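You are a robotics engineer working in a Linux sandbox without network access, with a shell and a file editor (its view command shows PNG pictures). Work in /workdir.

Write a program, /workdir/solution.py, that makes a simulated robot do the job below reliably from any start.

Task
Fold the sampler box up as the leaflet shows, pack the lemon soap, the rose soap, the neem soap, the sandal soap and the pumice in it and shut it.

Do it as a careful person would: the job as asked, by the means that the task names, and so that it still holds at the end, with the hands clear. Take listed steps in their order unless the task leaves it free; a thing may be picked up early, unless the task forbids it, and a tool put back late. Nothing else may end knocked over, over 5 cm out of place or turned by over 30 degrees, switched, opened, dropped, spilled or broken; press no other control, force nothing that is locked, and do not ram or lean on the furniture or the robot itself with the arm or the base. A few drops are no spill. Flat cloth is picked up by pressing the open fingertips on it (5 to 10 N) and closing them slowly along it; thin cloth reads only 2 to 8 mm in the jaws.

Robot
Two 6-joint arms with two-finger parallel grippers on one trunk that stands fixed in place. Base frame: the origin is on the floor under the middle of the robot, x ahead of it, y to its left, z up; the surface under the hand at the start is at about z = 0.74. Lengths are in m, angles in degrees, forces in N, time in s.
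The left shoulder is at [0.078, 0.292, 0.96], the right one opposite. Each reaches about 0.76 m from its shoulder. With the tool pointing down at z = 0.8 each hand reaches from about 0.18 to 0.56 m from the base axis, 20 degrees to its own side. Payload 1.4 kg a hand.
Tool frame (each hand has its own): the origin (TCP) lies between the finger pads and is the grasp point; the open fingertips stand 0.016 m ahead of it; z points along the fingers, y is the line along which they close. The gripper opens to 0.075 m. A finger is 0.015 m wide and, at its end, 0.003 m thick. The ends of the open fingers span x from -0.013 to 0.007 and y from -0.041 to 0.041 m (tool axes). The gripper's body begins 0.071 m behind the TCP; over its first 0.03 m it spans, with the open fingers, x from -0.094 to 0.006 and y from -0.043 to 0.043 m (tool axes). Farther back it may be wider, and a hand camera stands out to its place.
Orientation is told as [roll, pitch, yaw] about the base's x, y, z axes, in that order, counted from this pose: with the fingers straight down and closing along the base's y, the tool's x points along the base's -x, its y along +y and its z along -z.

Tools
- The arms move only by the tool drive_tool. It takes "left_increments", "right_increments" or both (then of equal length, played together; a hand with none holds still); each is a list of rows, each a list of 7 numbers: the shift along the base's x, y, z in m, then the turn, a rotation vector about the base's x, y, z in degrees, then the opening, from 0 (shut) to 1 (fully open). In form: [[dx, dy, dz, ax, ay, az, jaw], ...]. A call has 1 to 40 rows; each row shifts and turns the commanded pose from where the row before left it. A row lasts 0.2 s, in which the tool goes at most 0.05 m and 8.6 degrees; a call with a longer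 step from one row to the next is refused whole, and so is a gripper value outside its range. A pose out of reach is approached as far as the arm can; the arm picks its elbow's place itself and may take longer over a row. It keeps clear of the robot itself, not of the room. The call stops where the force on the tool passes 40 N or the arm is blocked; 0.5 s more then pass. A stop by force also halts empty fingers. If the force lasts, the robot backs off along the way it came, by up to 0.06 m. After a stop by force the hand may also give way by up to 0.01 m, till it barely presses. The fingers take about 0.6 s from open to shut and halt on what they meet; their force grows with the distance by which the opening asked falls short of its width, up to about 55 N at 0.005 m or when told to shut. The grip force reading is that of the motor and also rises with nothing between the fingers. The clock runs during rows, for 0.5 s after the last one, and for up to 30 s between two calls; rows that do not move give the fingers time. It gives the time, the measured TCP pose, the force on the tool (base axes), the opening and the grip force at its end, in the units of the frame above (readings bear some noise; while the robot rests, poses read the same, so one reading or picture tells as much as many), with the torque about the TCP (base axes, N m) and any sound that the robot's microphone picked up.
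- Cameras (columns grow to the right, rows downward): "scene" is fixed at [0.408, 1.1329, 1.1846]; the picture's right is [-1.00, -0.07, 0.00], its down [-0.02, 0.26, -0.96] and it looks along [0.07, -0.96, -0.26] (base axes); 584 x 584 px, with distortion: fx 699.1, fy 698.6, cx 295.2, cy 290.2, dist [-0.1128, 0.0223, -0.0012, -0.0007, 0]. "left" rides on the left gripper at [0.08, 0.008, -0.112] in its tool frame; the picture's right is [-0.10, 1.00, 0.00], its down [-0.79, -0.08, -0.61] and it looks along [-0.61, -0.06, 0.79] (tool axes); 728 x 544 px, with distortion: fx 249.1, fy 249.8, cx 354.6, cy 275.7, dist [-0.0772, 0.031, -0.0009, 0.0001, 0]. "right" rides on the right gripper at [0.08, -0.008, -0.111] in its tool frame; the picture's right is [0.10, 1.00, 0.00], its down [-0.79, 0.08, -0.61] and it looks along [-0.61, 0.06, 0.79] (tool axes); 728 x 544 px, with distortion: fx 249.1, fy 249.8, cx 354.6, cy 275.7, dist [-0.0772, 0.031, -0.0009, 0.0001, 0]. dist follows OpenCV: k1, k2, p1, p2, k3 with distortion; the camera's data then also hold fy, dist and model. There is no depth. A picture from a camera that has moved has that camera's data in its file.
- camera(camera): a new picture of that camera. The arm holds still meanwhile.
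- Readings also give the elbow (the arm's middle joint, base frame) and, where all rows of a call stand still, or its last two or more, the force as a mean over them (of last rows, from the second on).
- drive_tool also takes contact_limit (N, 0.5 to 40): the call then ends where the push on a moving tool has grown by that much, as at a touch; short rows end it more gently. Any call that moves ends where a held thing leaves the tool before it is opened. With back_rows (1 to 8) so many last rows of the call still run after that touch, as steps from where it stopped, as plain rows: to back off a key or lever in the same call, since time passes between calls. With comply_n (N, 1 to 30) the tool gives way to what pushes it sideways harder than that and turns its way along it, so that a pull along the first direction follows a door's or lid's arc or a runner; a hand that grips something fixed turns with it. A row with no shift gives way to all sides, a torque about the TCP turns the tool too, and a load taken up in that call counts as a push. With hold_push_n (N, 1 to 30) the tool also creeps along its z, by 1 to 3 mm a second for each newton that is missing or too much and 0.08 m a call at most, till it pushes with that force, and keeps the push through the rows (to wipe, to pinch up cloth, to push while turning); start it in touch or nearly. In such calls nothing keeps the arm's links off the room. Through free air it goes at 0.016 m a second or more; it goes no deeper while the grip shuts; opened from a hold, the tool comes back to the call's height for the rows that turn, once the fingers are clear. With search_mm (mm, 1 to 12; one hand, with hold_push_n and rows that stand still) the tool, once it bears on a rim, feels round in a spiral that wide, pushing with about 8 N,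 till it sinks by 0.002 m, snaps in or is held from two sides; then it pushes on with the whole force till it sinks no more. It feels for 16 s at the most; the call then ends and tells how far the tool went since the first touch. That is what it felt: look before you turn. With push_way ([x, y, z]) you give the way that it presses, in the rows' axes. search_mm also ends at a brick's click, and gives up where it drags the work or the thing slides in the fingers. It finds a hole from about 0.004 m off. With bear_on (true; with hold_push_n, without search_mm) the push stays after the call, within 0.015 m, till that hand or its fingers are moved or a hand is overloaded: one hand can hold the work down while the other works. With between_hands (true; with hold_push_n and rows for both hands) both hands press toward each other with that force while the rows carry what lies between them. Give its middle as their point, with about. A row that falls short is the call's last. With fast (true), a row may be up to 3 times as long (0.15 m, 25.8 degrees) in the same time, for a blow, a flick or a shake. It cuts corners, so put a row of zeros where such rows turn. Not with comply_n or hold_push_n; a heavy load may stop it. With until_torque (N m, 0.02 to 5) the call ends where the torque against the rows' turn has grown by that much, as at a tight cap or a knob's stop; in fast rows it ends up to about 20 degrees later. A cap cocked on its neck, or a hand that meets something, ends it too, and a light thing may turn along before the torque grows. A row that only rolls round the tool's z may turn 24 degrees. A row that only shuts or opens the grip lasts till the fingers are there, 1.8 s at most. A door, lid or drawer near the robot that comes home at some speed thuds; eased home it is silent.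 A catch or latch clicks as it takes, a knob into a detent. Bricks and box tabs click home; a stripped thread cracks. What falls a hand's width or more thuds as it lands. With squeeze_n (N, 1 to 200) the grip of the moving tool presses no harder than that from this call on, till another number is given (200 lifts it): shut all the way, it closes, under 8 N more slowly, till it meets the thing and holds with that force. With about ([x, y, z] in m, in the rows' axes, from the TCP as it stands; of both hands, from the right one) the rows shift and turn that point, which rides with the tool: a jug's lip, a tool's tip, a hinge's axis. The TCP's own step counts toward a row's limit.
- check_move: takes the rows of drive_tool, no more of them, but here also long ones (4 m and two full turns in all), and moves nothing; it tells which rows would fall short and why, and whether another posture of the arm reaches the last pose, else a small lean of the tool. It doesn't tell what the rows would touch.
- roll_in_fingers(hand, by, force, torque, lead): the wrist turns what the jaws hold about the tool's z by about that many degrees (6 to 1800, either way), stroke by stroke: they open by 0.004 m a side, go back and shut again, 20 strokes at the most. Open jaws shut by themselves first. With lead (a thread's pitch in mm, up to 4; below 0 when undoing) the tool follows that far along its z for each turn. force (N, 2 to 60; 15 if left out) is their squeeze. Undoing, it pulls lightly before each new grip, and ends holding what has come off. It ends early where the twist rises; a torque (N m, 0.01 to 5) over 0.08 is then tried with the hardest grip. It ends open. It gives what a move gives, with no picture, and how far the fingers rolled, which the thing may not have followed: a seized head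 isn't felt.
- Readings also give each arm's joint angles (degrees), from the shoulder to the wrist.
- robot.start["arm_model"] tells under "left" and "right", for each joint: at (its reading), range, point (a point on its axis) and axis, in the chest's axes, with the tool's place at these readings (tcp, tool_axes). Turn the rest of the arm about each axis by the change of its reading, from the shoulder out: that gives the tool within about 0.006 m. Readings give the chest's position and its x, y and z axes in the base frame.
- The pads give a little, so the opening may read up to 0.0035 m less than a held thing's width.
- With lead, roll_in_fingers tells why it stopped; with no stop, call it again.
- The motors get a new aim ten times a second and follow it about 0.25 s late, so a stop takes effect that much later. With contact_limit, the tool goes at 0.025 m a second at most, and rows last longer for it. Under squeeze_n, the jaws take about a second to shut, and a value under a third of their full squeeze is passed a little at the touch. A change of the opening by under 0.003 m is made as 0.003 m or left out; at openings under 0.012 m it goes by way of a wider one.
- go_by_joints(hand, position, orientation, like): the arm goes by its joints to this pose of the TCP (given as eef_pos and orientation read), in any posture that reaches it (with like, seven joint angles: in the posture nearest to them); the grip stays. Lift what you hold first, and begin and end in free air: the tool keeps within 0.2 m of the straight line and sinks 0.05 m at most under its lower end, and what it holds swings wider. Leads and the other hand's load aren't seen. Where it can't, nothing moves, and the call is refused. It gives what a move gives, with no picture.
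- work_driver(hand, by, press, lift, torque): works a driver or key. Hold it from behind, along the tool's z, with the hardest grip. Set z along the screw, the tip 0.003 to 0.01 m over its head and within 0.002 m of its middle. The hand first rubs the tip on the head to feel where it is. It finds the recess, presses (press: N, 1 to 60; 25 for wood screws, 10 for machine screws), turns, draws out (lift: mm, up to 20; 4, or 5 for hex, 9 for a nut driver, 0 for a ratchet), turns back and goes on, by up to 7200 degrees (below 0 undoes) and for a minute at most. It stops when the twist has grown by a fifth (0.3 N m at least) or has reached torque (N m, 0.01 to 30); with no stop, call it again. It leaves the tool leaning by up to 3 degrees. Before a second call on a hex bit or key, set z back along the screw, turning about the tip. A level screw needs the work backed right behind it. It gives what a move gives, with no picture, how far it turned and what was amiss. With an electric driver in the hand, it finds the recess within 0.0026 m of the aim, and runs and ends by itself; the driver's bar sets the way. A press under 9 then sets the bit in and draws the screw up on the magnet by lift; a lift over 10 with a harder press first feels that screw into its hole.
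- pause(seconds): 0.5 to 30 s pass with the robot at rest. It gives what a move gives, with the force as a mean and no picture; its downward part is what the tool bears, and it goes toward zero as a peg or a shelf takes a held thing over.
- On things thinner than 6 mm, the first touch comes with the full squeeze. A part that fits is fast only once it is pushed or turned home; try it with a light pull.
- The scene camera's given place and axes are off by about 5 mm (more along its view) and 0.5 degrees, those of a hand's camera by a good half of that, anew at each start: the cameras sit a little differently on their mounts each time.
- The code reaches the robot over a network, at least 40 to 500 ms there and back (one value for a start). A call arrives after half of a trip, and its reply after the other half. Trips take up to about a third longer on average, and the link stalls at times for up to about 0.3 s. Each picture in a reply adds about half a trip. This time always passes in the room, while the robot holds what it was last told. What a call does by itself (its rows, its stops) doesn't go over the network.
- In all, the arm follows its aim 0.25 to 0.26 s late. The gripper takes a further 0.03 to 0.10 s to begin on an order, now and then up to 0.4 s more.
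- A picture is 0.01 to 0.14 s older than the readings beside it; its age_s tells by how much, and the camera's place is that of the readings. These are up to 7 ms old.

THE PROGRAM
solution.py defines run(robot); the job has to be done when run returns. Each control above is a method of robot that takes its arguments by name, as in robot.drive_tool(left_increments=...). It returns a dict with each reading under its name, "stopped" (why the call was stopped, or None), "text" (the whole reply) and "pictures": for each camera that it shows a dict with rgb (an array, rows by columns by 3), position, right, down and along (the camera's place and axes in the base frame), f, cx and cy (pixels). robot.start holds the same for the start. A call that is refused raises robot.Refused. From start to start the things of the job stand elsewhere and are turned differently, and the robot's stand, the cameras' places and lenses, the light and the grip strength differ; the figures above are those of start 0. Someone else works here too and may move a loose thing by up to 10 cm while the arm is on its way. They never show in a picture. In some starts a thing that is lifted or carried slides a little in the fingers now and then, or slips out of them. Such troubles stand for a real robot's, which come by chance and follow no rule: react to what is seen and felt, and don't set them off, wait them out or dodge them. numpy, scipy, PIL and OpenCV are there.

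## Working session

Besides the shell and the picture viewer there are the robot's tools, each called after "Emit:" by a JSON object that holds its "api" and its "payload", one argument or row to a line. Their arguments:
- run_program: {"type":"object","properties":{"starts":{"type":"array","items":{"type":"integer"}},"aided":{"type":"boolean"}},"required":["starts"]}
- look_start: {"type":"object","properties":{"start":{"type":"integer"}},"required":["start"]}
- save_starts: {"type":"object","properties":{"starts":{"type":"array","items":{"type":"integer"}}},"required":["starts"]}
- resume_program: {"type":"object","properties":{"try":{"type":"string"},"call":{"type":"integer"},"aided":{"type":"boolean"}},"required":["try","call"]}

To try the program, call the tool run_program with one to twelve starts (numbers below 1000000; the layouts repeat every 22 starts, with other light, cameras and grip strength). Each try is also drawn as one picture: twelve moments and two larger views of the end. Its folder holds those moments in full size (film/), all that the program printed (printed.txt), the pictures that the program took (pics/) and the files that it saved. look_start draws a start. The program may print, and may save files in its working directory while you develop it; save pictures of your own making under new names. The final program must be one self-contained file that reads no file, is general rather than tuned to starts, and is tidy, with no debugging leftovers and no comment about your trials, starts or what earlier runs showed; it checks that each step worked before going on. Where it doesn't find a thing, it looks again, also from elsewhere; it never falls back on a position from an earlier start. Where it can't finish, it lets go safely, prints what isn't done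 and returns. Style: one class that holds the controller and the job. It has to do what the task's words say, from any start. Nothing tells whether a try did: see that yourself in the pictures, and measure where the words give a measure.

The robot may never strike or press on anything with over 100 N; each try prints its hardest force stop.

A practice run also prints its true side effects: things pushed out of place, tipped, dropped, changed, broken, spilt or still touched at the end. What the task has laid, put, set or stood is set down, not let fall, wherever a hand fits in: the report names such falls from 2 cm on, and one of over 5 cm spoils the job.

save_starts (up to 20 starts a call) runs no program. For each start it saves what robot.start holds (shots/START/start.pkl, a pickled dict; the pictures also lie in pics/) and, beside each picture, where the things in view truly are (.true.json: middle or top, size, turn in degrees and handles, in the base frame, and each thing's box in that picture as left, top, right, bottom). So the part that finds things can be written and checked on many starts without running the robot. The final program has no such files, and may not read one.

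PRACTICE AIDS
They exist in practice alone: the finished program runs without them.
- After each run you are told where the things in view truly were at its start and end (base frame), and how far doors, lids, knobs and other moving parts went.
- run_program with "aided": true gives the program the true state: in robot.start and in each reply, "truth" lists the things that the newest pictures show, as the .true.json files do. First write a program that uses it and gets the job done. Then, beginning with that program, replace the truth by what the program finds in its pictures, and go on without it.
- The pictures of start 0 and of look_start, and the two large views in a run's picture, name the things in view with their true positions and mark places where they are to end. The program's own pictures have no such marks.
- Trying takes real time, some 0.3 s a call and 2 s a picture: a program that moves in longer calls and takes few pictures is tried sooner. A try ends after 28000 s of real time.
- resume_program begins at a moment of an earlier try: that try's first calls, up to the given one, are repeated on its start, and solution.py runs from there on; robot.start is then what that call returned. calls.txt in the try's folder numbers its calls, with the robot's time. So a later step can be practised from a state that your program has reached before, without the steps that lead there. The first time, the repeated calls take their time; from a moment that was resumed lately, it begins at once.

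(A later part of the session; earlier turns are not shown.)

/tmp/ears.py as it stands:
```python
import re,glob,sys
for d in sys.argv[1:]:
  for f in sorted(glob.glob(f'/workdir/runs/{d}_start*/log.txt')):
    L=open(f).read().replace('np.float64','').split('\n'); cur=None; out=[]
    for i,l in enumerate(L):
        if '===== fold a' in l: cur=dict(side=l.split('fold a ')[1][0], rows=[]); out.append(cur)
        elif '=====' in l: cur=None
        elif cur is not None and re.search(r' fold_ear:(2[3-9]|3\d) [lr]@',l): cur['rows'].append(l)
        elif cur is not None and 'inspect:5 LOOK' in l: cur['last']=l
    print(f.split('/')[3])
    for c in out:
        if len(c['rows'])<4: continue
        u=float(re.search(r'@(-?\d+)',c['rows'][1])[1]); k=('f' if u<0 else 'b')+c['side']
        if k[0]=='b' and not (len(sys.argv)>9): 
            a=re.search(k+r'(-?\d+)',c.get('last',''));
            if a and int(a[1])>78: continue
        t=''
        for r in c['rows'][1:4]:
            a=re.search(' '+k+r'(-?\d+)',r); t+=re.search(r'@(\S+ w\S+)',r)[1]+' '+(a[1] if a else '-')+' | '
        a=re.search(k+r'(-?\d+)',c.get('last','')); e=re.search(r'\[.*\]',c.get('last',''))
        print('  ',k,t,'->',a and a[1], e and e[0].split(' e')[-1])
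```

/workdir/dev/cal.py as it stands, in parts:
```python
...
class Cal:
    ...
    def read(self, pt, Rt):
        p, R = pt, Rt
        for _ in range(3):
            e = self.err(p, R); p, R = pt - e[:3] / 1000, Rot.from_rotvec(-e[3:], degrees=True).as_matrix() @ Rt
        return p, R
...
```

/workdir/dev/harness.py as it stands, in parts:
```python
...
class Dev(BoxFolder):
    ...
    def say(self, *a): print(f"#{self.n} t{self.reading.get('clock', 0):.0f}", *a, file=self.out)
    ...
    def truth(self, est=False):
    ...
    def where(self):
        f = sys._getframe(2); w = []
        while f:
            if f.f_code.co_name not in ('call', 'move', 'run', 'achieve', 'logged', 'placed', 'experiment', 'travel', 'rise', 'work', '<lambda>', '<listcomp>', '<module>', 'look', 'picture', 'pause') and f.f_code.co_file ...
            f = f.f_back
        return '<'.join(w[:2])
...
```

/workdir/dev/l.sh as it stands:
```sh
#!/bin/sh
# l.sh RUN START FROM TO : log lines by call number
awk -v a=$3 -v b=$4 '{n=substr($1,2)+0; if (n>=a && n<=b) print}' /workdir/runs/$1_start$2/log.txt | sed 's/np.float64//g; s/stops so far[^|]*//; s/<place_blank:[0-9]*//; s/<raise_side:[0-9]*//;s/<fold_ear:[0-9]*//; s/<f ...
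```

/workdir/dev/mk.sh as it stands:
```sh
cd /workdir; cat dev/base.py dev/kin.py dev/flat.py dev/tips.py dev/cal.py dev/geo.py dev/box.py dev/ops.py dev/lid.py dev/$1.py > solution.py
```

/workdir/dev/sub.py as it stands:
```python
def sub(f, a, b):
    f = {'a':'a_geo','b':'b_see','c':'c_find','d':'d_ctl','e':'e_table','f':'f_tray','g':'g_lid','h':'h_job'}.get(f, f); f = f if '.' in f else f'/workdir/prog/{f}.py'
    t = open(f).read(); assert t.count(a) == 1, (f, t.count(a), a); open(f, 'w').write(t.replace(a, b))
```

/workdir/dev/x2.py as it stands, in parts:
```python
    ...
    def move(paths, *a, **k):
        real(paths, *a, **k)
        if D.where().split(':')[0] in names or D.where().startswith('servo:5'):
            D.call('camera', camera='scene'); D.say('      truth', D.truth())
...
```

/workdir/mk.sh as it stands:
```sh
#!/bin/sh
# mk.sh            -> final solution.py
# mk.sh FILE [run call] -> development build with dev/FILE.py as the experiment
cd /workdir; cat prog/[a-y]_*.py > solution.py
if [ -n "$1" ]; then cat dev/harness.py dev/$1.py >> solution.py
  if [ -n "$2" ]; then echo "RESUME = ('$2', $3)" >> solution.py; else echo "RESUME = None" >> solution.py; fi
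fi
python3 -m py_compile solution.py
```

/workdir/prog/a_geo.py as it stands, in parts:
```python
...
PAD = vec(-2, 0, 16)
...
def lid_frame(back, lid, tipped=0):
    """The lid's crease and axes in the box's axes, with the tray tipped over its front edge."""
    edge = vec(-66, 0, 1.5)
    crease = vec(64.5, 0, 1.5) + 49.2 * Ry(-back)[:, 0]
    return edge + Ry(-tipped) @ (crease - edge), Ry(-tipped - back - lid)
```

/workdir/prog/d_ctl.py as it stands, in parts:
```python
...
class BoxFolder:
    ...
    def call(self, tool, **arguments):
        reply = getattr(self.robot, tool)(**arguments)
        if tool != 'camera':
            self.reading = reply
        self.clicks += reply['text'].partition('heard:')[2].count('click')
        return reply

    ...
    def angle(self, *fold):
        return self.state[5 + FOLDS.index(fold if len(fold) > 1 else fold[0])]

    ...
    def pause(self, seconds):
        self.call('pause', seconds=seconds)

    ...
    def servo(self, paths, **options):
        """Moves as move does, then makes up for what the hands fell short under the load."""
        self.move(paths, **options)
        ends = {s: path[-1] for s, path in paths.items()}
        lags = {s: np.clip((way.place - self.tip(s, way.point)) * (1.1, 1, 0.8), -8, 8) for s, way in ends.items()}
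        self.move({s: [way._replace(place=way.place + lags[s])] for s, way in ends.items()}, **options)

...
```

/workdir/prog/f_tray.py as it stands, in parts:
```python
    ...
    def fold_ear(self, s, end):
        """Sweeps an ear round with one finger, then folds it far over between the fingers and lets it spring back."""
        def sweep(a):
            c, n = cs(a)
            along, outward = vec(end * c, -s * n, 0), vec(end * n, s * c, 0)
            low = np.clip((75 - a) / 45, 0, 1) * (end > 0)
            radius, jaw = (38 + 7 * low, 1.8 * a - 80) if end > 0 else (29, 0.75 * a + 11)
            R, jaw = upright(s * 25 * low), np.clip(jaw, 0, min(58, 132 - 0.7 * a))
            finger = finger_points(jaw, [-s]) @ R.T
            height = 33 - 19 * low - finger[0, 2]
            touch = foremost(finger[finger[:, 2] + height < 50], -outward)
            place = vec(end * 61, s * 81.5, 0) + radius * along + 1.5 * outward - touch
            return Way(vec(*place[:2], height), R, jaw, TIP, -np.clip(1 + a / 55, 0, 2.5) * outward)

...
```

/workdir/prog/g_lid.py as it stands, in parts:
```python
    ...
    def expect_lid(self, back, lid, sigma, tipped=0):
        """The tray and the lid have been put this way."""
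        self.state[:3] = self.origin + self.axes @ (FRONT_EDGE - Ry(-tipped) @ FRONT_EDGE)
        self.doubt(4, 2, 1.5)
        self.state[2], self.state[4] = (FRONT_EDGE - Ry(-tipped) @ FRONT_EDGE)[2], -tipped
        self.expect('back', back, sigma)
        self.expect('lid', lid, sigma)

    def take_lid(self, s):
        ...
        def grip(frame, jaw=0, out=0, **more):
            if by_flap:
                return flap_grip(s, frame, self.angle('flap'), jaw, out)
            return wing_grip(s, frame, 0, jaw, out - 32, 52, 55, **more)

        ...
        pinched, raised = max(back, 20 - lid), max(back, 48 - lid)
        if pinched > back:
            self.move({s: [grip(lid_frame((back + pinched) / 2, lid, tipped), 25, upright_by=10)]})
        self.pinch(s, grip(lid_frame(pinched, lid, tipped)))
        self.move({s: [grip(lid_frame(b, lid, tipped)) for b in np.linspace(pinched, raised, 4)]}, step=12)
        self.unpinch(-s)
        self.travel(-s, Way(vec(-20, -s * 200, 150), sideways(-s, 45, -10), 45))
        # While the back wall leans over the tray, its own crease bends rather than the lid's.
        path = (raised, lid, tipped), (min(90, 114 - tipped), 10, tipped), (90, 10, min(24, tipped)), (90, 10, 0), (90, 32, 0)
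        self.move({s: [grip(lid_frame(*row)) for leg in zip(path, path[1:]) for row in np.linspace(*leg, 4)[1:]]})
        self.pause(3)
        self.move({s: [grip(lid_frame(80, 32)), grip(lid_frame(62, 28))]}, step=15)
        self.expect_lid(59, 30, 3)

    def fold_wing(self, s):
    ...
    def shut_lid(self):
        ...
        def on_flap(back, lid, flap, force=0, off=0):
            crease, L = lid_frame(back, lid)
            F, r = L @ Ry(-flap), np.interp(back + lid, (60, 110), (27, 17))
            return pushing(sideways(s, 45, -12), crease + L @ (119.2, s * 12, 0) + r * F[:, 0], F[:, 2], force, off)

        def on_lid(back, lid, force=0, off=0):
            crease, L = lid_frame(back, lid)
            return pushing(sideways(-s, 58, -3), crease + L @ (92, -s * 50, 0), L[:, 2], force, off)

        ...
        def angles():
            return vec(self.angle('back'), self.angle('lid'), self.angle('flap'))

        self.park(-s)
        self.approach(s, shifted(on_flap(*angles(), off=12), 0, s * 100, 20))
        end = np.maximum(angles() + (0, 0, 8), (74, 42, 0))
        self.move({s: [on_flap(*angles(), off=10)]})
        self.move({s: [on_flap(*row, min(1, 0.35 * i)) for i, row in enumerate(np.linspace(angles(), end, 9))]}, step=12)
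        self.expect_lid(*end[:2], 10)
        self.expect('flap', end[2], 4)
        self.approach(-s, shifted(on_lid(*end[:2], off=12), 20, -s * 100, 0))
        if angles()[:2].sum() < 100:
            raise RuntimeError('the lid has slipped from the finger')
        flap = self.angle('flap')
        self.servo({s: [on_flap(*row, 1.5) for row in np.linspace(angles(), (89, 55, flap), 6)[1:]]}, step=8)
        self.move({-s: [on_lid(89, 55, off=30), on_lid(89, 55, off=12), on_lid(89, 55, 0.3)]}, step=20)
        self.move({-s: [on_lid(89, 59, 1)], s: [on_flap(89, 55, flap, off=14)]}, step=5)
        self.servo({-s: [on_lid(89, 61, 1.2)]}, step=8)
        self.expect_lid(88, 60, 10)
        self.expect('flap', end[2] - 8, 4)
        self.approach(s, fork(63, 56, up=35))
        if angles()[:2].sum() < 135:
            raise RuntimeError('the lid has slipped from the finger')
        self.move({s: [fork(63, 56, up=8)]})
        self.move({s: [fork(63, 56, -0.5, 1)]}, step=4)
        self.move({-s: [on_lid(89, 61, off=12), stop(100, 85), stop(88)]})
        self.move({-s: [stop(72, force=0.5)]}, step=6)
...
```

```bash
cd /workdir && N=$(grep '===== fold the lid' runs/097_start3/log.txt | head -1 | sed 's/#\([0-9]*\).*/\1/'); M=$(grep '===== pack' runs/097_start3/log.txt | head -1 | sed 's/#\([0-9]*\).*/\1/'); W=135 X='park\|inspect:4\|approach:2\|fold_wing:[1-3][0-9] [lr]\|fold_wing:[0-9] [lr]\|pinch\|grip_side' dev/l.sh 097 3 $N $M | sed 's/ F[-0-9,]* / /g'
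```

```text
#244 inspect:5<lock_front:36 LOOK left ok 267/277 s5 0.1s [404,-46,-1 e-2,-5,+0.5]
#244 ===== fold the lid [404,-46,-1 e-2,-5,+0.5]
#252 take_lid:5 r@-41,-80,61 w2.1 [356,-48,0 t44] 
#255 approach:4<take_lid:13 LOOK left ok 304/332 s5 0.1s [356,-48,0 t44 e+1,-6,-2.3]
#256 take_lid:14 l@111,58,155 w59.8 [356,-50,0 t43] 
#257 take_lid:20 l@90,57,169 w24.8 [355,-50,0 t43] L5 
#259 take_lid:22 l@33,58,191 w2.1 [359,-47,0 t44] L13 
#261 take_lid:24 r@-22,-199,150 w45.1 [356,-49,-1 t45] B34 L13 
#262 take_lid:27 l@36,54,97 w2.1 [378,-52,-3 t2] B90 L30 
#263 take_lid:28 [378,-51,-3 t2] B90 L31 
#264 take_lid:29 l@87,55,100 w2.1 [382,-52,-2 t1] B68 L22 
#266 approach:4<fold_wing:4 LOOK right ok 223/246 s6 0.1s [382,-52,-2 t1 e-6,-2,-0.1] B68 L22(26)
#267 fold_wing:7<repeat:3 r@82,-86,110 w45.1 [382,-52,-2 t1] B67 L22 
#269 fold_wing:9<repeat:3 r@72,-76,112 w2.1 [378,-49,-5 t2] B67 L24 wr102 
#270 fold_wing:10<repeat:3 [378,-49,-5 t2] B67 L24 wr102 
#271 fold_wing:11<repeat:3 r@75,-82,112 w2.1 [378,-50,-5 t2] B67 L24 wr60 
#272 fold_wing:12<repeat:3 r@41,-145,110 w30.0 [380,-51,-3 t1] B67 L23 wr58 
#274 approach:4<fold_wing:25 LOOK right ok 213/231 s2 0.1s [380,-51,-3 t1 e-4,-5,+0.0] B67 L23 wr58(60?)
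#275 fold_wing:28<repeat:3 r@86,-97,110 w55.0 [380,-51,-3 t1] B67 L23 wr59 
#276 fold_wing:29<repeat:3 r@75,-45,107 w36.1 [384,-48,-1 t1] B65 L24 wr125 
#277 fold_wing:31<repeat:3 r@77,-46,108 w34.7 [384,-50,-1 t1] B66 L24 wr126 
#278 fold_wing:32<repeat:3 [384,-50,0 t1] B66 L24 wr127 
#279 fold_wing:34<repeat:3 r@77,-62,108 w44.7 [384,-49,-1 t1] B66 L24 wr75 
#280 fold_wing:35<repeat:3 r@78,-80,107 w50.6 [383,-49,-1 t1] B66 L24 wr69 
#281 fold_wing:36<repeat:3 r@79,-140,110 w54.6 [383,-49,-1 t1] B66 L24 wr69 
#282 fold_wing:39<repeat:3 LOOK right ok 199/235 s5 0.3s [383,-49,-1 t1 e+0,-8,-3.2] B66 L24 wr69(60?)
#284 approach:4<fold_wing:25 LOOK right ok 214/229 s41 0.2s [383,-49,-1 t1 e-2,-6,-2.0] B66 L24 wr69(60?)
#285 fold_wing:28<repeat:3 r@88,-99,108 w54.6 [383,-49,-1 t1] B66 L24 wr69 
#286 fold_wing:29<repeat:3 r@77,-45,107 w36.1 [384,-49,-1 t1] B65 L24 wr138 
#287 fold_wing:31<repeat:3 r@79,-47,107 w5.7 [380,-47,-3 t1] B66 L24 wr172 
#288 fold_wing:32<repeat:3 [380,-47,-3 t1] B65 L24 wr172 
#289 fold_wing:34<repeat:3 r@80,-63,107 w44.5 [382,-48,-2 t1] B65 L24 wr122 
#290 fold_wing:35<repeat:3 r@80,-80,109 w50.0 [382,-48,-2 t1] B65 L24 wr102 
#291 fold_wing:36<repeat:3 r@83,-138,109 w54.8 [382,-48,-2 t1] B65 L24 wr102 
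#292 fold_wing:39<repeat:3 LOOK right ok 237/268 s2 0.1s [382,-48,-2 t1 e-4,-6,-0.2] B65 L24 wr102
#295 approach:4<hand_over:2 LOOK right ok 235/247 s2 0.3s [382,-48,-2 t1 e-3,-6,-0.2] B65 L24 wr102
#296 hand_over:4 r@82,-45,181 w39.9 [382,-48,-2 t1] B65 L24 wr102 
#298 hand_over:6 l@84,145,97 w30.0 [381,-48,-2 t1] B67 L22 wr102 
#300 approach:4<fold_wing:4 LOOK left ok 289/306 s4 0.1s [381,-48,-2 t1 e-5,-10,-0.2] B67 L22 wr102
#301 fold_wing:7<repeat:3 l@83,92,110 w45.1 [381,-48,-2 t1] B67 L22 P2 wr102 
#303 fold_wing:9<repeat:3 l@77,82,112 w2.1 [380,-50,-2 t1] B66 L24 wl105 wr102 
#304 fold_wing:10<repeat:3 [379,-50,-2 t1] B66 L24 wl105 wr102 
#305 fold_wing:11<repeat:3 l@79,85,112 w2.1 [379,-50,-2 t1] B64 L26 wl63 wr102 
#306 fold_wing:12<repeat:3 l@44,150,107 w30.0 [377,-49,-2 t1] B66 L22 wl59 wr102 
#308 approach:4<fold_wing:25 LOOK left ok 240/256 s2 0.2s [377,-49,-2 t1 e-3,-7,-0.0] B67 L22 P2 wl59(60?) wr102
#309 fold_wing:28<repeat:3 l@90,102,104 w55.0 [377,-49,-2 t1] B67 L22 P2 wl60 wr102 
#310 fold_wing:29<repeat:3 l@76,49,106 w36.3 [378,-50,-2 t1] B65 L23 P3 wl136 wr102 
#311 fold_wing:31<repeat:3 l@80,48,106 w6.9 [377,-49,-1 t1] B68 L21 wl172 wr102 
#312 fold_wing:32<repeat:3 [377,-49,-1 t1] B68 L21 wl172 wr102 
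#313 fold_wing:34<repeat:3 l@78,62,104 w44.5 [386,-47,-2 t1] B69 L21 wl123 wr102 
#314 fold_wing:35<repeat:3 l@76,83,104 w50.8 [387,-47,-2 t1] B69 L21 wl92 wr102 
#315 fold_wing:36<repeat:3 l@84,145,104 w54.8 [382,-47,-2 t1] B69 L20 wl83 wr102 
#316 fold_wing:39<repeat:3 LOOK left ok 272/309 s8 0.1s [382,-47,-2 t1 e-2,-8,+0.2] B69 L20 wl83(95) wr102
#317 fold_flap:10 l@63,136,91 w54.8 [382,-48,-2 t1] B69 L20 P2 wl83 wr102 
#318 fold_flap:11 l@61,57,82 w54.8 [381,-48,-2 t1] B69 L20 P2 wl83 wr102 
#319 fold_flap:14 l@95,55,74 w55.0 r@147,-46,141 w2.1 [382,-48,-1] B44 L16 P103 wl83 wr102 
#320 fold_flap:16 [382,-48,-1] B44 L16 P103 wl83 wr102 
#321 fold_flap:17 l@97,56,73 w54.8 r@154,-47,148 w2.1 [380,-49,-1] B44 L14 P66 wl83 wr102 
#322 fold_flap:18 r@134,-98,172 w30.0 [380,-49,-1] B44 L14 P58 wl83 wr102 
#323 fold_flap:19 l@116,134,85 w54.8 [380,-49,-1] B44 L14 P58 wl83 wr102 
#326 inspect:5 LOOK left ok 264/267 s10 2.6s [380,-49,-1 e-2,-5,-0.0] B44 L14 P58~ wl83 wr102~(100?)
#329 inspect:5 LOOK right ok 216/284 s8 0.3s [380,-49,-1 e-3,-4,-0.2] B44 L14 P58~ wl83~ wr102
#329 ===== fold the lid [380,-49,-1 e-3,-4,-0.2] B44 L14 P58~ wl83~ wr102
#337 take_lid:5 l@-25,84,53 w2.1 [367,-48,0 t24] B38 wl83 
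#340 approach:4<take_lid:13 LOOK right ok 274/300 s30 0.1s [367,-48,0 t24 e+2,-6,-1.0] B38 L14~ P58~ wl83 wr102
#341 take_lid:14 r@93,-51,229 w60.5 [367,-48,0 t24] L12 P58 wr102 
#343 take_lid:22 r@97,-47,228 w2.1 [366,-48,0 t24] L13 P58 wr102 
#345 take_lid:24 l@-20,200,151 w45.1 [380,-48,0 t25] B42 L12 P52 wl83 wr102 
#346 take_lid:27 r@-7,-47,138 w4.0 [336,-48,0] B41 L75 P54 wl84 wr102 
#347 take_lid:28 [336,-48,0] B40 L75 P54 wl84 wr102 
#348 take_lid:29 r@73,-49,169 w2.1 [362,-51,1 t1] B50 L39 P57 wl84 wr102 
#350 approach:4<fold_wing:25 LOOK left ok 271/286 s16 0.1s [364,-51,1 t1 e+0,-5,-0.3] B50(53) L39 P57 wl84 wr102
#351 fold_wing:28<repeat:3 l@99,100,104 w55.0 [364,-51,1 t1] B50 L39 P57 wl84 wr102 
#352 fold_wing:29<repeat:3 l@89,46,105 w36.1 [371,-54,0 t1] B50 L41 P55 wl139 wr102 
#353 fold_wing:31<repeat:3 l@90,47,103 w8.4 [360,-53,0 t1] B48 L38 P58 wl171 wr102 
#354 fold_wing:32<repeat:3 [360,-53,0 t1] B48 L38 P57 wl171 wr102 
#355 fold_wing:34<repeat:3 l@91,62,103 w45.8 [367,-54,0 t1] B49 L40 P55 wl121 wr102 
#356 fold_wing:35<repeat:3 l@91,81,103 w49.8 [367,-54,0 t1] B49 L40 P55 wl103 wr102 
#357 fold_wing:36<repeat:3 l@93,140,104 w54.6 [367,-54,0 t1] B49 L40 P55 wl103 wr102 
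#358 fold_wing:39<repeat:3 LOOK left ok 299/320 s6 0.1s [367,-53,0 t1 e-1,-7,+0.8] B49 L40 P55 wl103 wr102
#359 fold_flap:10 l@77,135,83 w54.6 [367,-53,0 t1] B49 L40 P55 wl103 wr102 
#360 fold_flap:11 l@75,56,71 w54.6 [367,-53,0 t1] B49 L40 P55 wl103 wr102 
#361 fold_flap:14 l@96,55,73 w54.6 r@145,-46,140 w2.1 [369,-56,4 t6] B39 L32 P98 wl103 wr102 
#362 fold_flap:16 [369,-56,4 t6] B39 L32 P98 wl103 wr102 
#363 fold_flap:17 l@97,57,71 w54.6 r@153,-47,145 w2.1 [367,-53,2 t6] B39 L31 P61 wl103 wr102 
#364 fold_flap:18 r@135,-97,173 w30.0 [367,-54,3] B37 L31 P58 wl103 wr102 
#365 fold_flap:19 l@110,136,88 w54.6 [368,-53,3] B37 L31 P58 wl100 wr102 
#368 inspect:5 LOOK left ok 260/264 s4 2.1s [368,-53,3 e-1,-5,-0.3] B37 L31 P58~ wl100 wr102~(100?)
#372 inspect:5 LOOK right ok 214/272 s9 0.3s [368,-53,3 e-2,-5,-0.4] B37~ L31 P58 wl100~ wr102
#372 ===== pack the soaps and the pumice [368,-53,3 e-2,-5,-0.4] B37~ L31 P58 wl100~ wr102
```

```bash
cd /workdir && sed -i "s/fold_ear:(2\[3-9\]|3/fold_ear:(2[4-9]|3/; s/if a and int(a\[1\])>78: continue/continue/; s/'inspect:5 LOOK' in l/'LOOK' in l/" /tmp/ears.py && python3 /tmp/ears.py 097
```

```text
097_start11
   fl -72,82,35 w48.5 101 | -42,66,33 w28.5 142 | -41,69,33 w20.5 154 |  -> 91 +2,+7,+0.3]
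   fr -74,-81,36 w47.6 89 | -47,-67,35 w29.2 134 | -42,-71,34 w19.1 152 |  -> 90 +3,+9,+0.2]
097_start2
   fl -69,81,36 w48.1 103 | -43,66,34 w29.1 140 | -42,70,33 w22.1 153 |  -> 90 -1,+1,-0.0]
   fr -77,-82,36 w48.1 83 | -51,-68,38 w28.6 128 | -46,-73,35 w16.9 153 |  -> 90 -1,+2,-0.1]
097_start21
   fl -76,86,36 w47.7 90 | -44,67,35 w29.1 138 | -39,69,32 w19.5 155 |  -> 92 +4,-2,-0.6]
   fr -75,-80,36 w47.7 86 | -64,-73,39 w28.2 104 | -53,-76,35 w14.3 148 |  -> 89 +4,-2,+0.7]
097_start3
   fl -72,82,35 w48.3 94 | -47,68,35 w28.6 134 | -43,72,33 w19.5 151 |  -> 89 -4,-6,-0.0]
   fr -73,-78,36 w47.7 92 | -52,-66,36 w29.0 128 | -46,-70,34 w16.6 154 |  -> 91 -5,-4,-0.2]
097_start5
   fl -67,79,37 w48.5 98 | -48,69,36 w28.9 131 | -43,72,34 w18.9 152 |  -> 90 -6,+3,+0.0]
   fr -81,-86,34 w47.7 79 | -68,-79,36 w28.9 97 | -64,-79,36 w16.6 106 |  -> 62 -6,+3,-0.2]
   fr -73,-83,32 w47.7 98 | -47,-69,31 w28.1 140 | -43,-72,30 w18.5 156 |  -> 93 -5,+4,+0.3]
097_start7
   fl -70,82,37 w48.5 97 | -42,67,35 w29.1 138 | -40,70,33 w22.3 150 |  -> 89 +3,+6,+0.7]
   fr -74,-79,35 w48.5 89 | -66,-71,37 w28.9 102 | -51,-74,34 w14.6 151 |  -> 91 +5,+6,+0.3]
097_start8
   fl -72,80,35 w47.6 89 | -63,73,37 w28.4 102 | -51,78,34 w14.5 150 |  -> 89 -10,+3,+0.1]
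   fr -74,-82,35 w47.6 101 | -43,-64,33 w29.3 141 | -40,-67,31 w19.4 157 |  -> 90 -9,+4,-0.2]
097_start9
   fl -72,81,39 w47.8 82 | -64,74,41 w28.8 94 | -62,77,41 w15.1 96 |  -> 56 +1,+3,-0.0]
   fl -78,81,35 w47.8 80 | -65,74,37 w28.6 102 | -64,76,37 w17.0 111 |  -> 68 +2,+2,+0.2]
   fl -67,80,34 w47.8 106 | -47,68,33 w28.3 136 | -46,72,34 w18.5 151 |  -> 89 +0,+3,+0.1]
   fr -73,-82,37 w48.0 99 | -40,-64,35 w28.8 143 | -38,-67,34 w21.8 153 |  -> 91 +1,+2,+0.6]
```

```bash
cd /workdir && cat > /tmp/e7.py <<'EOF'
exec(open('/workdir/dev/sub.py').read())
sub('f', """            radius, jaw = (38 + 7 * low, 1.8 * a - 80) if end > 0 else (29, 0.75 * a + 11)
""", """            radius, jaw, force = (38 + 7 * low, 1.8 * a - 80, 2.5) if end > 0 else (33, 0.75 * a + 11, 4.3)
""")
sub('f', "-np.clip(1 + a / 55, 0, 2.5) * outward)", "-force * np.clip(0.4 + a / 137, 0, 1) * outward)")
sub('g', """        if angles()[:2].sum() < 100:
            raise RuntimeError('the lid has slipped from the finger')
        flap = self.angle('flap')
        self.servo({s: [on_flap(*row, 1.5) for row in np.linspace(angles(), (89, 55, flap), 6)[1:]]}, step=8)
        self.move({-s: [on_lid(89, 55, off=30), on_lid(89, 55, off=12), on_lid(89, 55, 0.3)]}, step=20)
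        self.move({-s: [on_lid(89, 59, 1)], s: [on_flap(89, 55, flap, off=14)]}, step=5)
        self.servo({-s: [on_lid(89, 61, 1.2)]}, step=8)
""", """        back, lid, flap = angles()
        if back + lid < 100:
            raise RuntimeError('the lid has slipped from the finger')
        # A stiff lid crease is bent from above, by the flap: a push on the lid would slide the box.
        if back - lid > 50:
            self.servo({s: [on_flap(*row, flap, 1.5) for row in np.linspace((back, lid), (89, 55), 6)[1:]]}, step=8)
            back, lid = 89, 55
        taken = min(back + 3, 89), lid + 4
        self.move({-s: [on_lid(back, lid, off=30), on_lid(back, lid, off=12), on_lid(back, lid, 0.3)]}, step=20)
        self.move({-s: [on_lid(*taken, 1)], s: [on_flap(back, lid, flap, off=14)]}, step=5)
        self.servo({-s: [on_lid(*row, 1.2) for row in np.linspace(taken, (89, 61), 4)]}, step=8)
""")
sub('g', """        path = (raised, lid, tipped), (min(90, 114 - tipped), 10, tipped), (90, 10, min(24, tipped)), (90, 10, 0), (90, 32, 0)
        self.move({s: [grip(lid_frame(*row)) for leg in zip(path, path[1:]) for row in np.linspace(*leg, 4)[1:]]})
        self.pause(3)
        self.move({s: [grip(lid_frame(80, 32)), grip(lid_frame(62, 28))]}, step=15)
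        self.expect_lid(59, 30, 3)
""", """        creasing = (min(90, 114 - tipped), 10, tipped), (90, 10, min(24, tipped)), (90, 10, 0), (90, 32, 0)
        path = [(raised, lid, tipped), *([(62, 28, 0)] if by_flap else creasing)]
        self.move({s: [grip(lid_frame(*row)) for leg in zip(path, path[1:]) for row in np.linspace(*leg, 4)[1:]]})
        if not by_flap:
            self.pause(3)
            self.move({s: [grip(lid_frame(80, 32)), grip(lid_frame(62, 28))]}, step=15)
        self.expect_lid(59, 30, 3)
""")
EOF
python3 /tmp/e7.py; grep "=====" runs/097_start9/log.txt | sed -n 6,9p | cut -c1-100; grep "=====" runs/097_start3/log.txt | grep "lid" | cut -c1-100; for s in 11 2 7 8 9; do grep "fold_wing:3[1456]<\|fold_wing:39" runs/097_start$s/log.txt | sed 's/.*\[//; s/\].* w\([lr]\)/ \1/' | awk '{printf "%s | ", $0}' | sed 's/ e[+-][^ ]*//g; s/B[0-9]* L[0-9]* //g' | cut -c1-330; echo; done
```

```text
#144 t304 ===== fold a left ear in [360,33,1 e-0,+2,+0.3] sl90 fl-33 bl92 sr92 fr-32 br91
#165 t345 ===== fold a left ear in [363,34,1 e+1,+3,-0.0] sl92 fl56 bl92 sr92 fr-32 br91
#187 t389 ===== fold a left ear in [362,32,2 e+2,+2,+0.2] sl92 fl68 bl92 sr92 fr-32 br91
#209 t434 ===== fold a right ear in [362,29,3 e+0,+3,+0.1] sl92 fl89 bl92 sr92 fr-32 br91
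#244 t510 ===== fold the lid [404,-46,-1 e-2,-5,+0.5]
#329 t689 ===== fold the lid [380,-49,-1 e-3,-4,-0.2] B44 L14 P58~ wl83~ wr102
#450 t913 ===== shut the lid [368,-53,3 e-2,-4,-0.7] B37~ L31 P58 wl100~ wr102
#478 t952 ===== shut the lid [368,-53,3 e-4,-3,-0.3] B47~ L40 P58 wl100 wr102
#506 t991 ===== shut the lid [368,-53,3 e-5,-3,-0.2] B47~(50) L41 P58 wl100 wr102
#534 t1029 ===== shut the lid [368,-53,3 e-4,-3,-0.3] B47~(50) L41 P58 wl100 wr102
369,-61,-4 r172  | 371,-63,-3 r114  | 371,-63,-3 r101  | 371,-63,-3 r101  | 371,-63,-3 r101 | 363,-64,-2 r101  | 365,-63,-3 r101  | 365,-63,-3 r101  | 365,-63,-3 r101  | 365,-63,-3 r101 | 

362,-81,-2 t1 r172  | 364,-82,-1 t1 r117  | 364,-82,-1 t1 r103  | 363,-82,-1 t1 r103  | 363,-82,-1 t1 r103 | 353,-86,0 t1 r103  | 354,-85,-1 t1 r103  | 354,-85,-1 t1 r103  | 354,-85,-1 t1 r103  | 354,-84,-1 t1 r103 | 

367,-60,-2 t1 r172  | 368,-61,-2 t1 r122  | 368,-61,-2 t1 r103  | 368,-61,-2 t1 r103  | 368,-61,-2 t1 r103(99) | 362,-67,-1 t1 r103  | 362,-65,-1 t1 r103  | 362,-65,-1 t1 r103  | 362,-65,-1 t1 r103  | 362,-65,-1 t1 r103(100) | 

381,35,2 t1 l172  | 382,37,1 t1 l123  | 382,37,1 t1 l101  | 382,37,1 t1 l101  | 382,37,1 t1 l101 | 372,41,-1 t1 r172  | 373,39,1 t1 r121  | 373,39,1 t1 r101  | 373,39,1 t1 r101  | 373,39,1 t1 r101 | 

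373,32,2 l172  | 374,33,1 l125  | 374,33,1 l101  | 374,33,1 l100  | 374,33,1 l100 | 367,37,0 r172  | 369,35,1 r124  | 369,35,1 r100  | 369,35,1 r100  | 369,35,1 r100 | 
```

```bash
cd /workdir && cat > dev/x3.py <<'EOF'
def experiment(D):
    D.tackled = Counter(); D.fold_ear(1, -1); D.say('===== fold a right ear', D.truth(True)); D.fold_ear(-1, -1)
EOF
sh mk.sh x3 097_start9 144
```

```text
(no output)
```

Emit:
{"api": "resume_program", "payload": {
  "try": "097_start9",
  "call": 144,
  "aided": true
}}

```text
start 9: the program ran to its end; ended at 387 s after 41 calls; force stops 0; side effects: none; picture: runs/098_start9/film.png
truly, at the start (base frame, m): sampler box middle [0.461, 0.059, 0.741], turned -95.0 degrees; lemon soap middle [0.531, 0.232, 0.749], turned 36.0 degrees; sampler box inside top [0.463, 0.059, 0.743], turned -95.0 degrees; rose soap middle [0.309, -0.189, 0.749], turned 97.0 degrees; neem soap middle [0.312, 0.237, 0.749], turned 130.0 degrees; sandal soap middle [0.453, -0.141, 0.749], turned -3.0 degrees; pumice middle [0.403, 0.251, 0.749], turned 19.0 degrees; sampler box left front ear middle [0.38, 0.172, 0.741], turned to -0.0 degrees (shut 90.0, open 0.0); sampler box right front ear middle [0.362, -0.039, 0.741], turned to -0.0 degrees (shut 90.0, open 0.0); sampler box inner wall middle [0.317, 0.072, 0.741], turned to -0.0 degrees (shut 90.0, open 0.0); sampler box left side middle [0.471, 0.165, 0.741], turned to -0.0 degrees (shut 90.0, open 0.0); sampler box wall top middle [0.345, 0.069, 0.741], turned to -0.0 degrees (shut 90.0, open 0.0); sampler box front wall middle [0.372, 0.067, 0.741], turned to -0.0 degrees (shut 90.0, open 0.0); sampler box right side middle [0.452, -0.047, 0.741], turned to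 -0.0 degrees (shut 90.0, open 0.0); sampler box left back ear middle [0.559, 0.157, 0.741], turned to 0.0 degrees (shut 90.0, open 0.0); sampler box right back ear middle [0.541, -0.054, 0.741], turned to 0.0 degrees (shut 90.0, open 0.0)
truly, at the end (base frame, m): sampler box middle [0.361, 0.036, 0.742], turned -90.0 degrees; lemon soap middle [0.531, 0.232, 0.749], turned 36.0 degrees; sampler box inside top [0.362, 0.036, 0.743], turned -90.0 degrees; rose soap middle [0.309, -0.189, 0.749], turned 97.0 degrees; neem soap middle [0.312, 0.237, 0.749], turned 130.0 degrees; sandal soap middle [0.453, -0.141, 0.749], turned -3.0 degrees; pumice middle [0.403, 0.251, 0.749], turned 19.0 degrees; sampler box right side middle [0.36, -0.045, 0.766], turned to 91.5 degrees (shut 90.0, open 0.0); sampler box right front ear middle [0.299, -0.015, 0.765], turned to 89.7 degrees (shut 90.0, open 0.0); sampler box right back ear middle [0.421, -0.018, 0.765], turned to 90.8 degrees (shut 90.0, open 0.0); sampler box left back ear middle [0.421, 0.089, 0.765], turned to 92.2 degrees (shut 90.0, open 0.0); sampler box left side middle [0.361, 0.117, 0.766], turned to 91.3 degrees (shut 90.0, open 0.0); sampler box left front ear middle [0.286, 0.091, 0.765], turned to 61.8 degrees (shut 90.0, open 0.0); sampler box front wall middle [0.271, 0.036, 0.742], turned to 0.2 degrees (shut 90.0, open 0.0); sampler box back wall middle [0.45, 0.036, 0.742], turned to -0.0 degrees (shut 90.0, open 0.0); sampler box wall top middle [0.243, 0.036, 0.742], turned to 0.2 degrees (shut 90.0, open 0.0)
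truly, parts that move: sampler box left front ear turns from 90 (shut) to 0 (open) degrees: -0 at the start, -60.9 to 106.9 on the way, 61.8 at the end; sampler box right front ear turns from 90 (shut) to 0 (open) degrees: -0 at the start, -60.5 to 152.3 on the way, 89.7 at the end; sampler box inner wall turns from 90 (shut) to 0 (open) degrees: -0 at the start, -0 to -0 on the way, -0 at the end; sampler box left side turns from 90 (shut) to 0 (open) degrees: -0 at the start, -0 to 155.3 on the way, 91.3 at the end; sampler box wall top turns from 90 (shut) to 0 (open) degrees: -0 at the start, -0 to 0.2 on the way, 0.2 at the end; sampler box front wall turns from 90 (shut) to 0 (open) degrees: -0 at the start, -0.2 to 0.3 on the way, 0.2 at the end; sampler box right side turns from 90 (shut) to 0 (open) degrees: -0 at the start, -0 to 155.2 on the way, 91.5 at the end; sampler box left back ear turns from 90 (shut) to 0 (open) degrees: 0 at the start, -57.2 to 156.2 on the way, 92.2 at the end
```

```bash
cd /workdir && W=120 X='park\|inspect:4\|approach\|hold' dev/l.sh 098 9 146 200 | grep -v "fold_ear:\(29\|31\|24\)"
```

```text
#154 fold_ear:25 l@-68,77,39 w48.0 F-3,-1,8 [360,34,1] sl92 fl89 br91 
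#155 fold_ear:26 l@-61,71,40 w30.0 F-5,3,3 [361,36,0] sl92 fl98 br91 
#156 fold_ear:28 l@-61,76,41 w16.1 F-4,-2,5 [361,34,1] sl92 fl106 br91 
#158 fold_ear:30 l@-69,60,39 w49.4 F-1,-0,1 [361,34,1] sl92 fl87 br91 
#165 inspect:5 LOOK left ok 294/313 s2 0.2s [361,34,1 e+1,+2,-0.0] sl91 fl62 bl92 sr92 fr-32 br91
#165 ===== fold a right ear [361,34,1 e+1,+2,-0.0] sl91 fl62 bl92 sr92 fr-32 br91
#175 fold_ear:25 r@-70,-80,36 w47.5 F-3,1,6 [360,36,0] bl92 sr92 fr101 
#176 fold_ear:26 r@-46,-67,34 w28.3 F-2,-1,1 [361,35,0] bl92 sr92 fr138 br91 
#177 fold_ear:28 r@-44,-71,33 w20.4 F0,1,2 [360,36,0] bl92 sr92 fr152 br91 
#179 fold_ear:30 r@-65,-58,32 w49.9 F1,1,-2 [360,36,0] bl92 sr92 fr106 
#185 inspect:5 LOOK right ok 289/310 s1 0.2s [361,36,0 e+0,+2,+0.2] sl91 fl62 bl92 sr92 fr90 br91
#185 END [361,36,0 e+0,+2,+0.2] sl91 fl62 bl92 sr92 fr90 br91
```

```bash
cd /workdir && cat > dev/x4.py <<'EOF'
def experiment(D):
    real = D.move
    def move(paths, *a, **k):
        if D.where().startswith('fold_ear') and not any(isinstance(p[0], Goal) for p in paths.values()):
            (s, p), = paths.items()
            for w in p:
                real({s: [w]}, **k); want = w.place + w.axes @ (PAD - w.point)
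                if want[1] < 95 and want[0] > -95:
                    r = D.call('camera', camera='left'); D.say('   want', want.round(), round(w.jaw))
                    cv2.imwrite(f'e{D.n}.png', np.asarray(r['pictures']['left']['rgb'])[..., ::-1])
                    r = D.call('camera', camera='scene'); cv2.imwrite(f's{D.n}.png', np.asarray(r['pictures']['scene']['rgb'])[..., ::-1])
        else: real(paths, *a, **k)
    D.move = move
    D.fold_ear(1, -1)
EOF
sh mk.sh x4 097_start9 144
```

```text
(no output)
```

Emit:
{"api": "resume_program", "payload": {
  "try": "097_start9",
  "call": 144,
  "aided": true
}}

```text
start 9: the program ran to its end; ended at 363 s after 56 calls; force stops 0; side effects: none; picture: runs/099_start9/film.png
truly, at the start (base frame, m): sampler box middle [0.461, 0.059, 0.741], turned -95.0 degrees; lemon soap middle [0.531, 0.232, 0.749], turned 36.0 degrees; sampler box inside top [0.463, 0.059, 0.743], turned -95.0 degrees; rose soap middle [0.309, -0.189, 0.749], turned 97.0 degrees; neem soap middle [0.312, 0.237, 0.749], turned 130.0 degrees; sandal soap middle [0.453, -0.141, 0.749], turned -3.0 degrees; pumice middle [0.403, 0.251, 0.749], turned 19.0 degrees; sampler box left front ear middle [0.38, 0.172, 0.741], turned to -0.0 degrees (shut 90.0, open 0.0); sampler box right front ear middle [0.362, -0.039, 0.741], turned to -0.0 degrees (shut 90.0, open 0.0); sampler box inner wall middle [0.317, 0.072, 0.741], turned to -0.0 degrees (shut 90.0, open 0.0); sampler box left side middle [0.471, 0.165, 0.741], turned to -0.0 degrees (shut 90.0, open 0.0); sampler box wall top middle [0.345, 0.069, 0.741], turned to -0.0 degrees (shut 90.0, open 0.0); sampler box front wall middle [0.372, 0.067, 0.741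], turned to -0.0 degrees (shut 90.0, open 0.0); sampler box right side middle [0.452, -0.047, 0.741], turned to -0.0 degrees (shut 90.0, open 0.0); sampler box left back ear middle [0.559, 0.157, 0.741], turned to 0.0 degrees (shut 90.0, open 0.0); sampler box right back ear middle [0.541, -0.054, 0.741], turned to 0.0 degrees (shut 90.0, open 0.0)
truly, at the end (base frame, m): sampler box middle [0.36, 0.033, 0.742], turned -89.0 degrees; lemon soap middle [0.531, 0.232, 0.749], turned 36.0 degrees; sampler box inside top [0.362, 0.033, 0.743], turned -89.0 degrees; rose soap middle [0.309, -0.189, 0.749], turned 97.0 degrees; neem soap middle [0.312, 0.237, 0.749], turned 130.0 degrees; sandal soap middle [0.453, -0.141, 0.749], turned -3.0 degrees; pumice middle [0.403, 0.251, 0.749], turned 19.0 degrees; sampler box left side middle [0.358, 0.113, 0.766], turned to 91.9 degrees (shut 90.0, open 0.0); sampler box left front ear middle [0.299, 0.083, 0.765], turned to 92.3 degrees (shut 90.0, open 0.0); sampler box left back ear middle [0.419, 0.087, 0.765], turned to 92.3 degrees (shut 90.0, open 0.0); sampler box right back ear middle [0.422, -0.019, 0.765], turned to 90.9 degrees (shut 90.0, open 0.0); sampler box right side middle [0.362, -0.048, 0.766], turned to 91.9 degrees (shut 90.0, open 0.0); sampler box front wall middle [0.271, 0.03, 0.742], turned to 0.2 degrees (shut 90.0, open 0.0); sampler box back wall middle [0.449, 0.035, 0.742], turned to -0.0 degrees (shut 90.0, open 0.0); sampler box wall top middle [0.243, 0.03, 0.742], turned to 0.2 degrees (shut 90.0, open 0.0); sampler box right front ear middle [0.276, -0.066, 0.767], turned to -32.0 degrees (shut 90.0, open 0.0)
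truly, parts that move: sampler box left front ear turns from 90 (shut) to 0 (open) degrees: -0 at the start, -32.6 to 158.2 on the way, 92.3 at the end; sampler box right front ear turns from 90 (shut) to 0 (open) degrees: -0 at the start, -32 to -0 on the way, -32 at the end; sampler box inner wall turns from 90 (shut) to 0 (open) degrees: -0 at the start, -0 to -0 on the way, -0 at the end; sampler box left side turns from 90 (shut) to 0 (open) degrees: -0 at the start, -0 to 92.2 on the way, 91.9 at the end; sampler box wall top turns from 90 (shut) to 0 (open) degrees: -0 at the start, -0 to 0.2 on the way, 0.2 at the end; sampler box front wall turns from 90 (shut) to 0 (open) degrees: -0 at the start, -0 to 0.2 on the way, 0.2 at the end; sampler box right side turns from 90 (shut) to 0 (open) degrees: -0 at the start, -0 to 91.9 on the way, 91.9 at the end; sampler box left back ear turns from 90 (shut) to 0 (open) degrees: 0 at the start, 0 to 92.3 on the way, 92.3 at the end
```

```bash
cd /workdir && W=150 X='park\|inspect:4\|approach\|hold' dev/l.sh 099 9 150 200 | sed 's/move:[0-9]*<//; s/fold_ear//; s/ b[rl][0-9]*//g; s/#[0-9]* *want/want/' | awk '/^want/{printf " %s", $0; next}{printf "\n%s", $0}' | cut -c1-130; python3 - <<'EOF'
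import cv2,glob,numpy as np
fs=sorted(glob.glob('/workdir/runs/099_start9/e*.png')); ss=sorted(glob.glob('/workdir/runs/099_start9/s[0-9]*.png')); print(fs[0],len(fs))
ims=[cv2.resize(cv2.imread(f)[170:370,230:490],None,fx=1.4,fy=1.4) for f in fs[1:9]]
im2=[cv2.resize(cv2.imread(f)[300:400,300:430],(364,280),interpolation=cv2.INTER_CUBIC) for f in ss[1:9]]
cv2.imwrite('/workdir/v/a.png',np.vstack([np.hstack(x) for x in (ims[:4],im2[:4],ims[4:],im2[4:])]))
EOF
```

```text
#153 :24 l@-69,118,37 w0.0 F-1,-0,1 [360,33,1] sl90 fl-32 
#154 :25 l@-69,118,37 w0.0 F-0,-0,0 [360,33,1] sl90 fl-32 
#155 :25 l@-77,112,36 w0.0 F1,-1,-1 [360,33,1] sl90 fl-32 
#156 :25 l@-83,104,37 w0.0 F-0,0,0 [360,33,1] sl90 fl-29 
#157 :25 l@-86,95,38 w0.0 F0,1,1 [360,33,1] sl91 fl-16 
#158 :25 l@-95,90,36 w11.5 F2,1,-0 [360,33,1] sl92 fl3 
#159 :25 l@-105,86,38 w22.3 F2,-0,-1 [359,33,1] sl92 fl17 
#160 :25 l@-104,84,38 w33.1 F-1,1,1 [359,33,1] sl92 fl29 
#161 :25 l@-99,82,37 w45.1 F-1,1,1 [359,33,1] sl92 fl41 
#162 :25 l@-92,79,38 w56.4 F-1,-1,2 [359,33,1] sl92 fl57 
#163 :25 l@-80,75,38 w56.4 F-2,-0,2 [359,33,1] sl92 fl74  want [-90.  83.  33.] 58
#166 :25 l@-76,74,39 w56.4 F-4,-1,3 [359,33,1] sl92 fl79  want [-82.  80.  33.] 58
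#169 :25 l@-72,75,39 w56.4 F-3,-1,5 [359,33,1] sl92 fl84  want [-73.  79.  33.] 58
#172 :25 l@-64,75,39 w48.5 F-2,-1,5 [360,33,1] sl92 fl98  want [-65.  76.  33.] 48
#175 :26 l@-60,69,40 w33.4 F-4,3,5 [360,34,1] sl92 fl104  want [-50.  63.  33.] 34
#178 :26 l@-56,69,40 w28.3 F-4,1,5 [360,34,1] sl92 fl112  want [-46.  65.  33.] 29
#181 :28 l@-46,76,37 w12.5 F-3,1,1 [360,33,1] sl92 fl158  want [-46.  72.  33.] 15
#184 :29 [360,33,1] sl92 fl158 
#185 :30 l@-47,67,38 w28.6 F2,-1,-1 [360,32,1] sl92 fl136  want [-48.  66.  33.] 28
#188 :30 l@-56,62,37 w37.7 F1,-1,0 [360,32,1] sl92 fl116  want [-56.  60.  33.] 38
#191 :30 l@-63,57,37 w49.7 F0,-1,-0 [360,32,1] sl92 fl99  want [-62.  54.  33.] 50
#194 :31 l@-62,55,84 w49.7 F0,-1,-1 [360,32,1] sl92 fl93 
#200 inspect:5 LOOK left ok 290/314 s2 0.2s [360,33,1 e+1,+2,+0.6] sl92 fl92 sr92 fr-32
#200 END [360,33,1 e+1,+2,+0.6] sl92 fl92 sr92 fr-32
/workdir/runs/099_start9/e164.png 10
```

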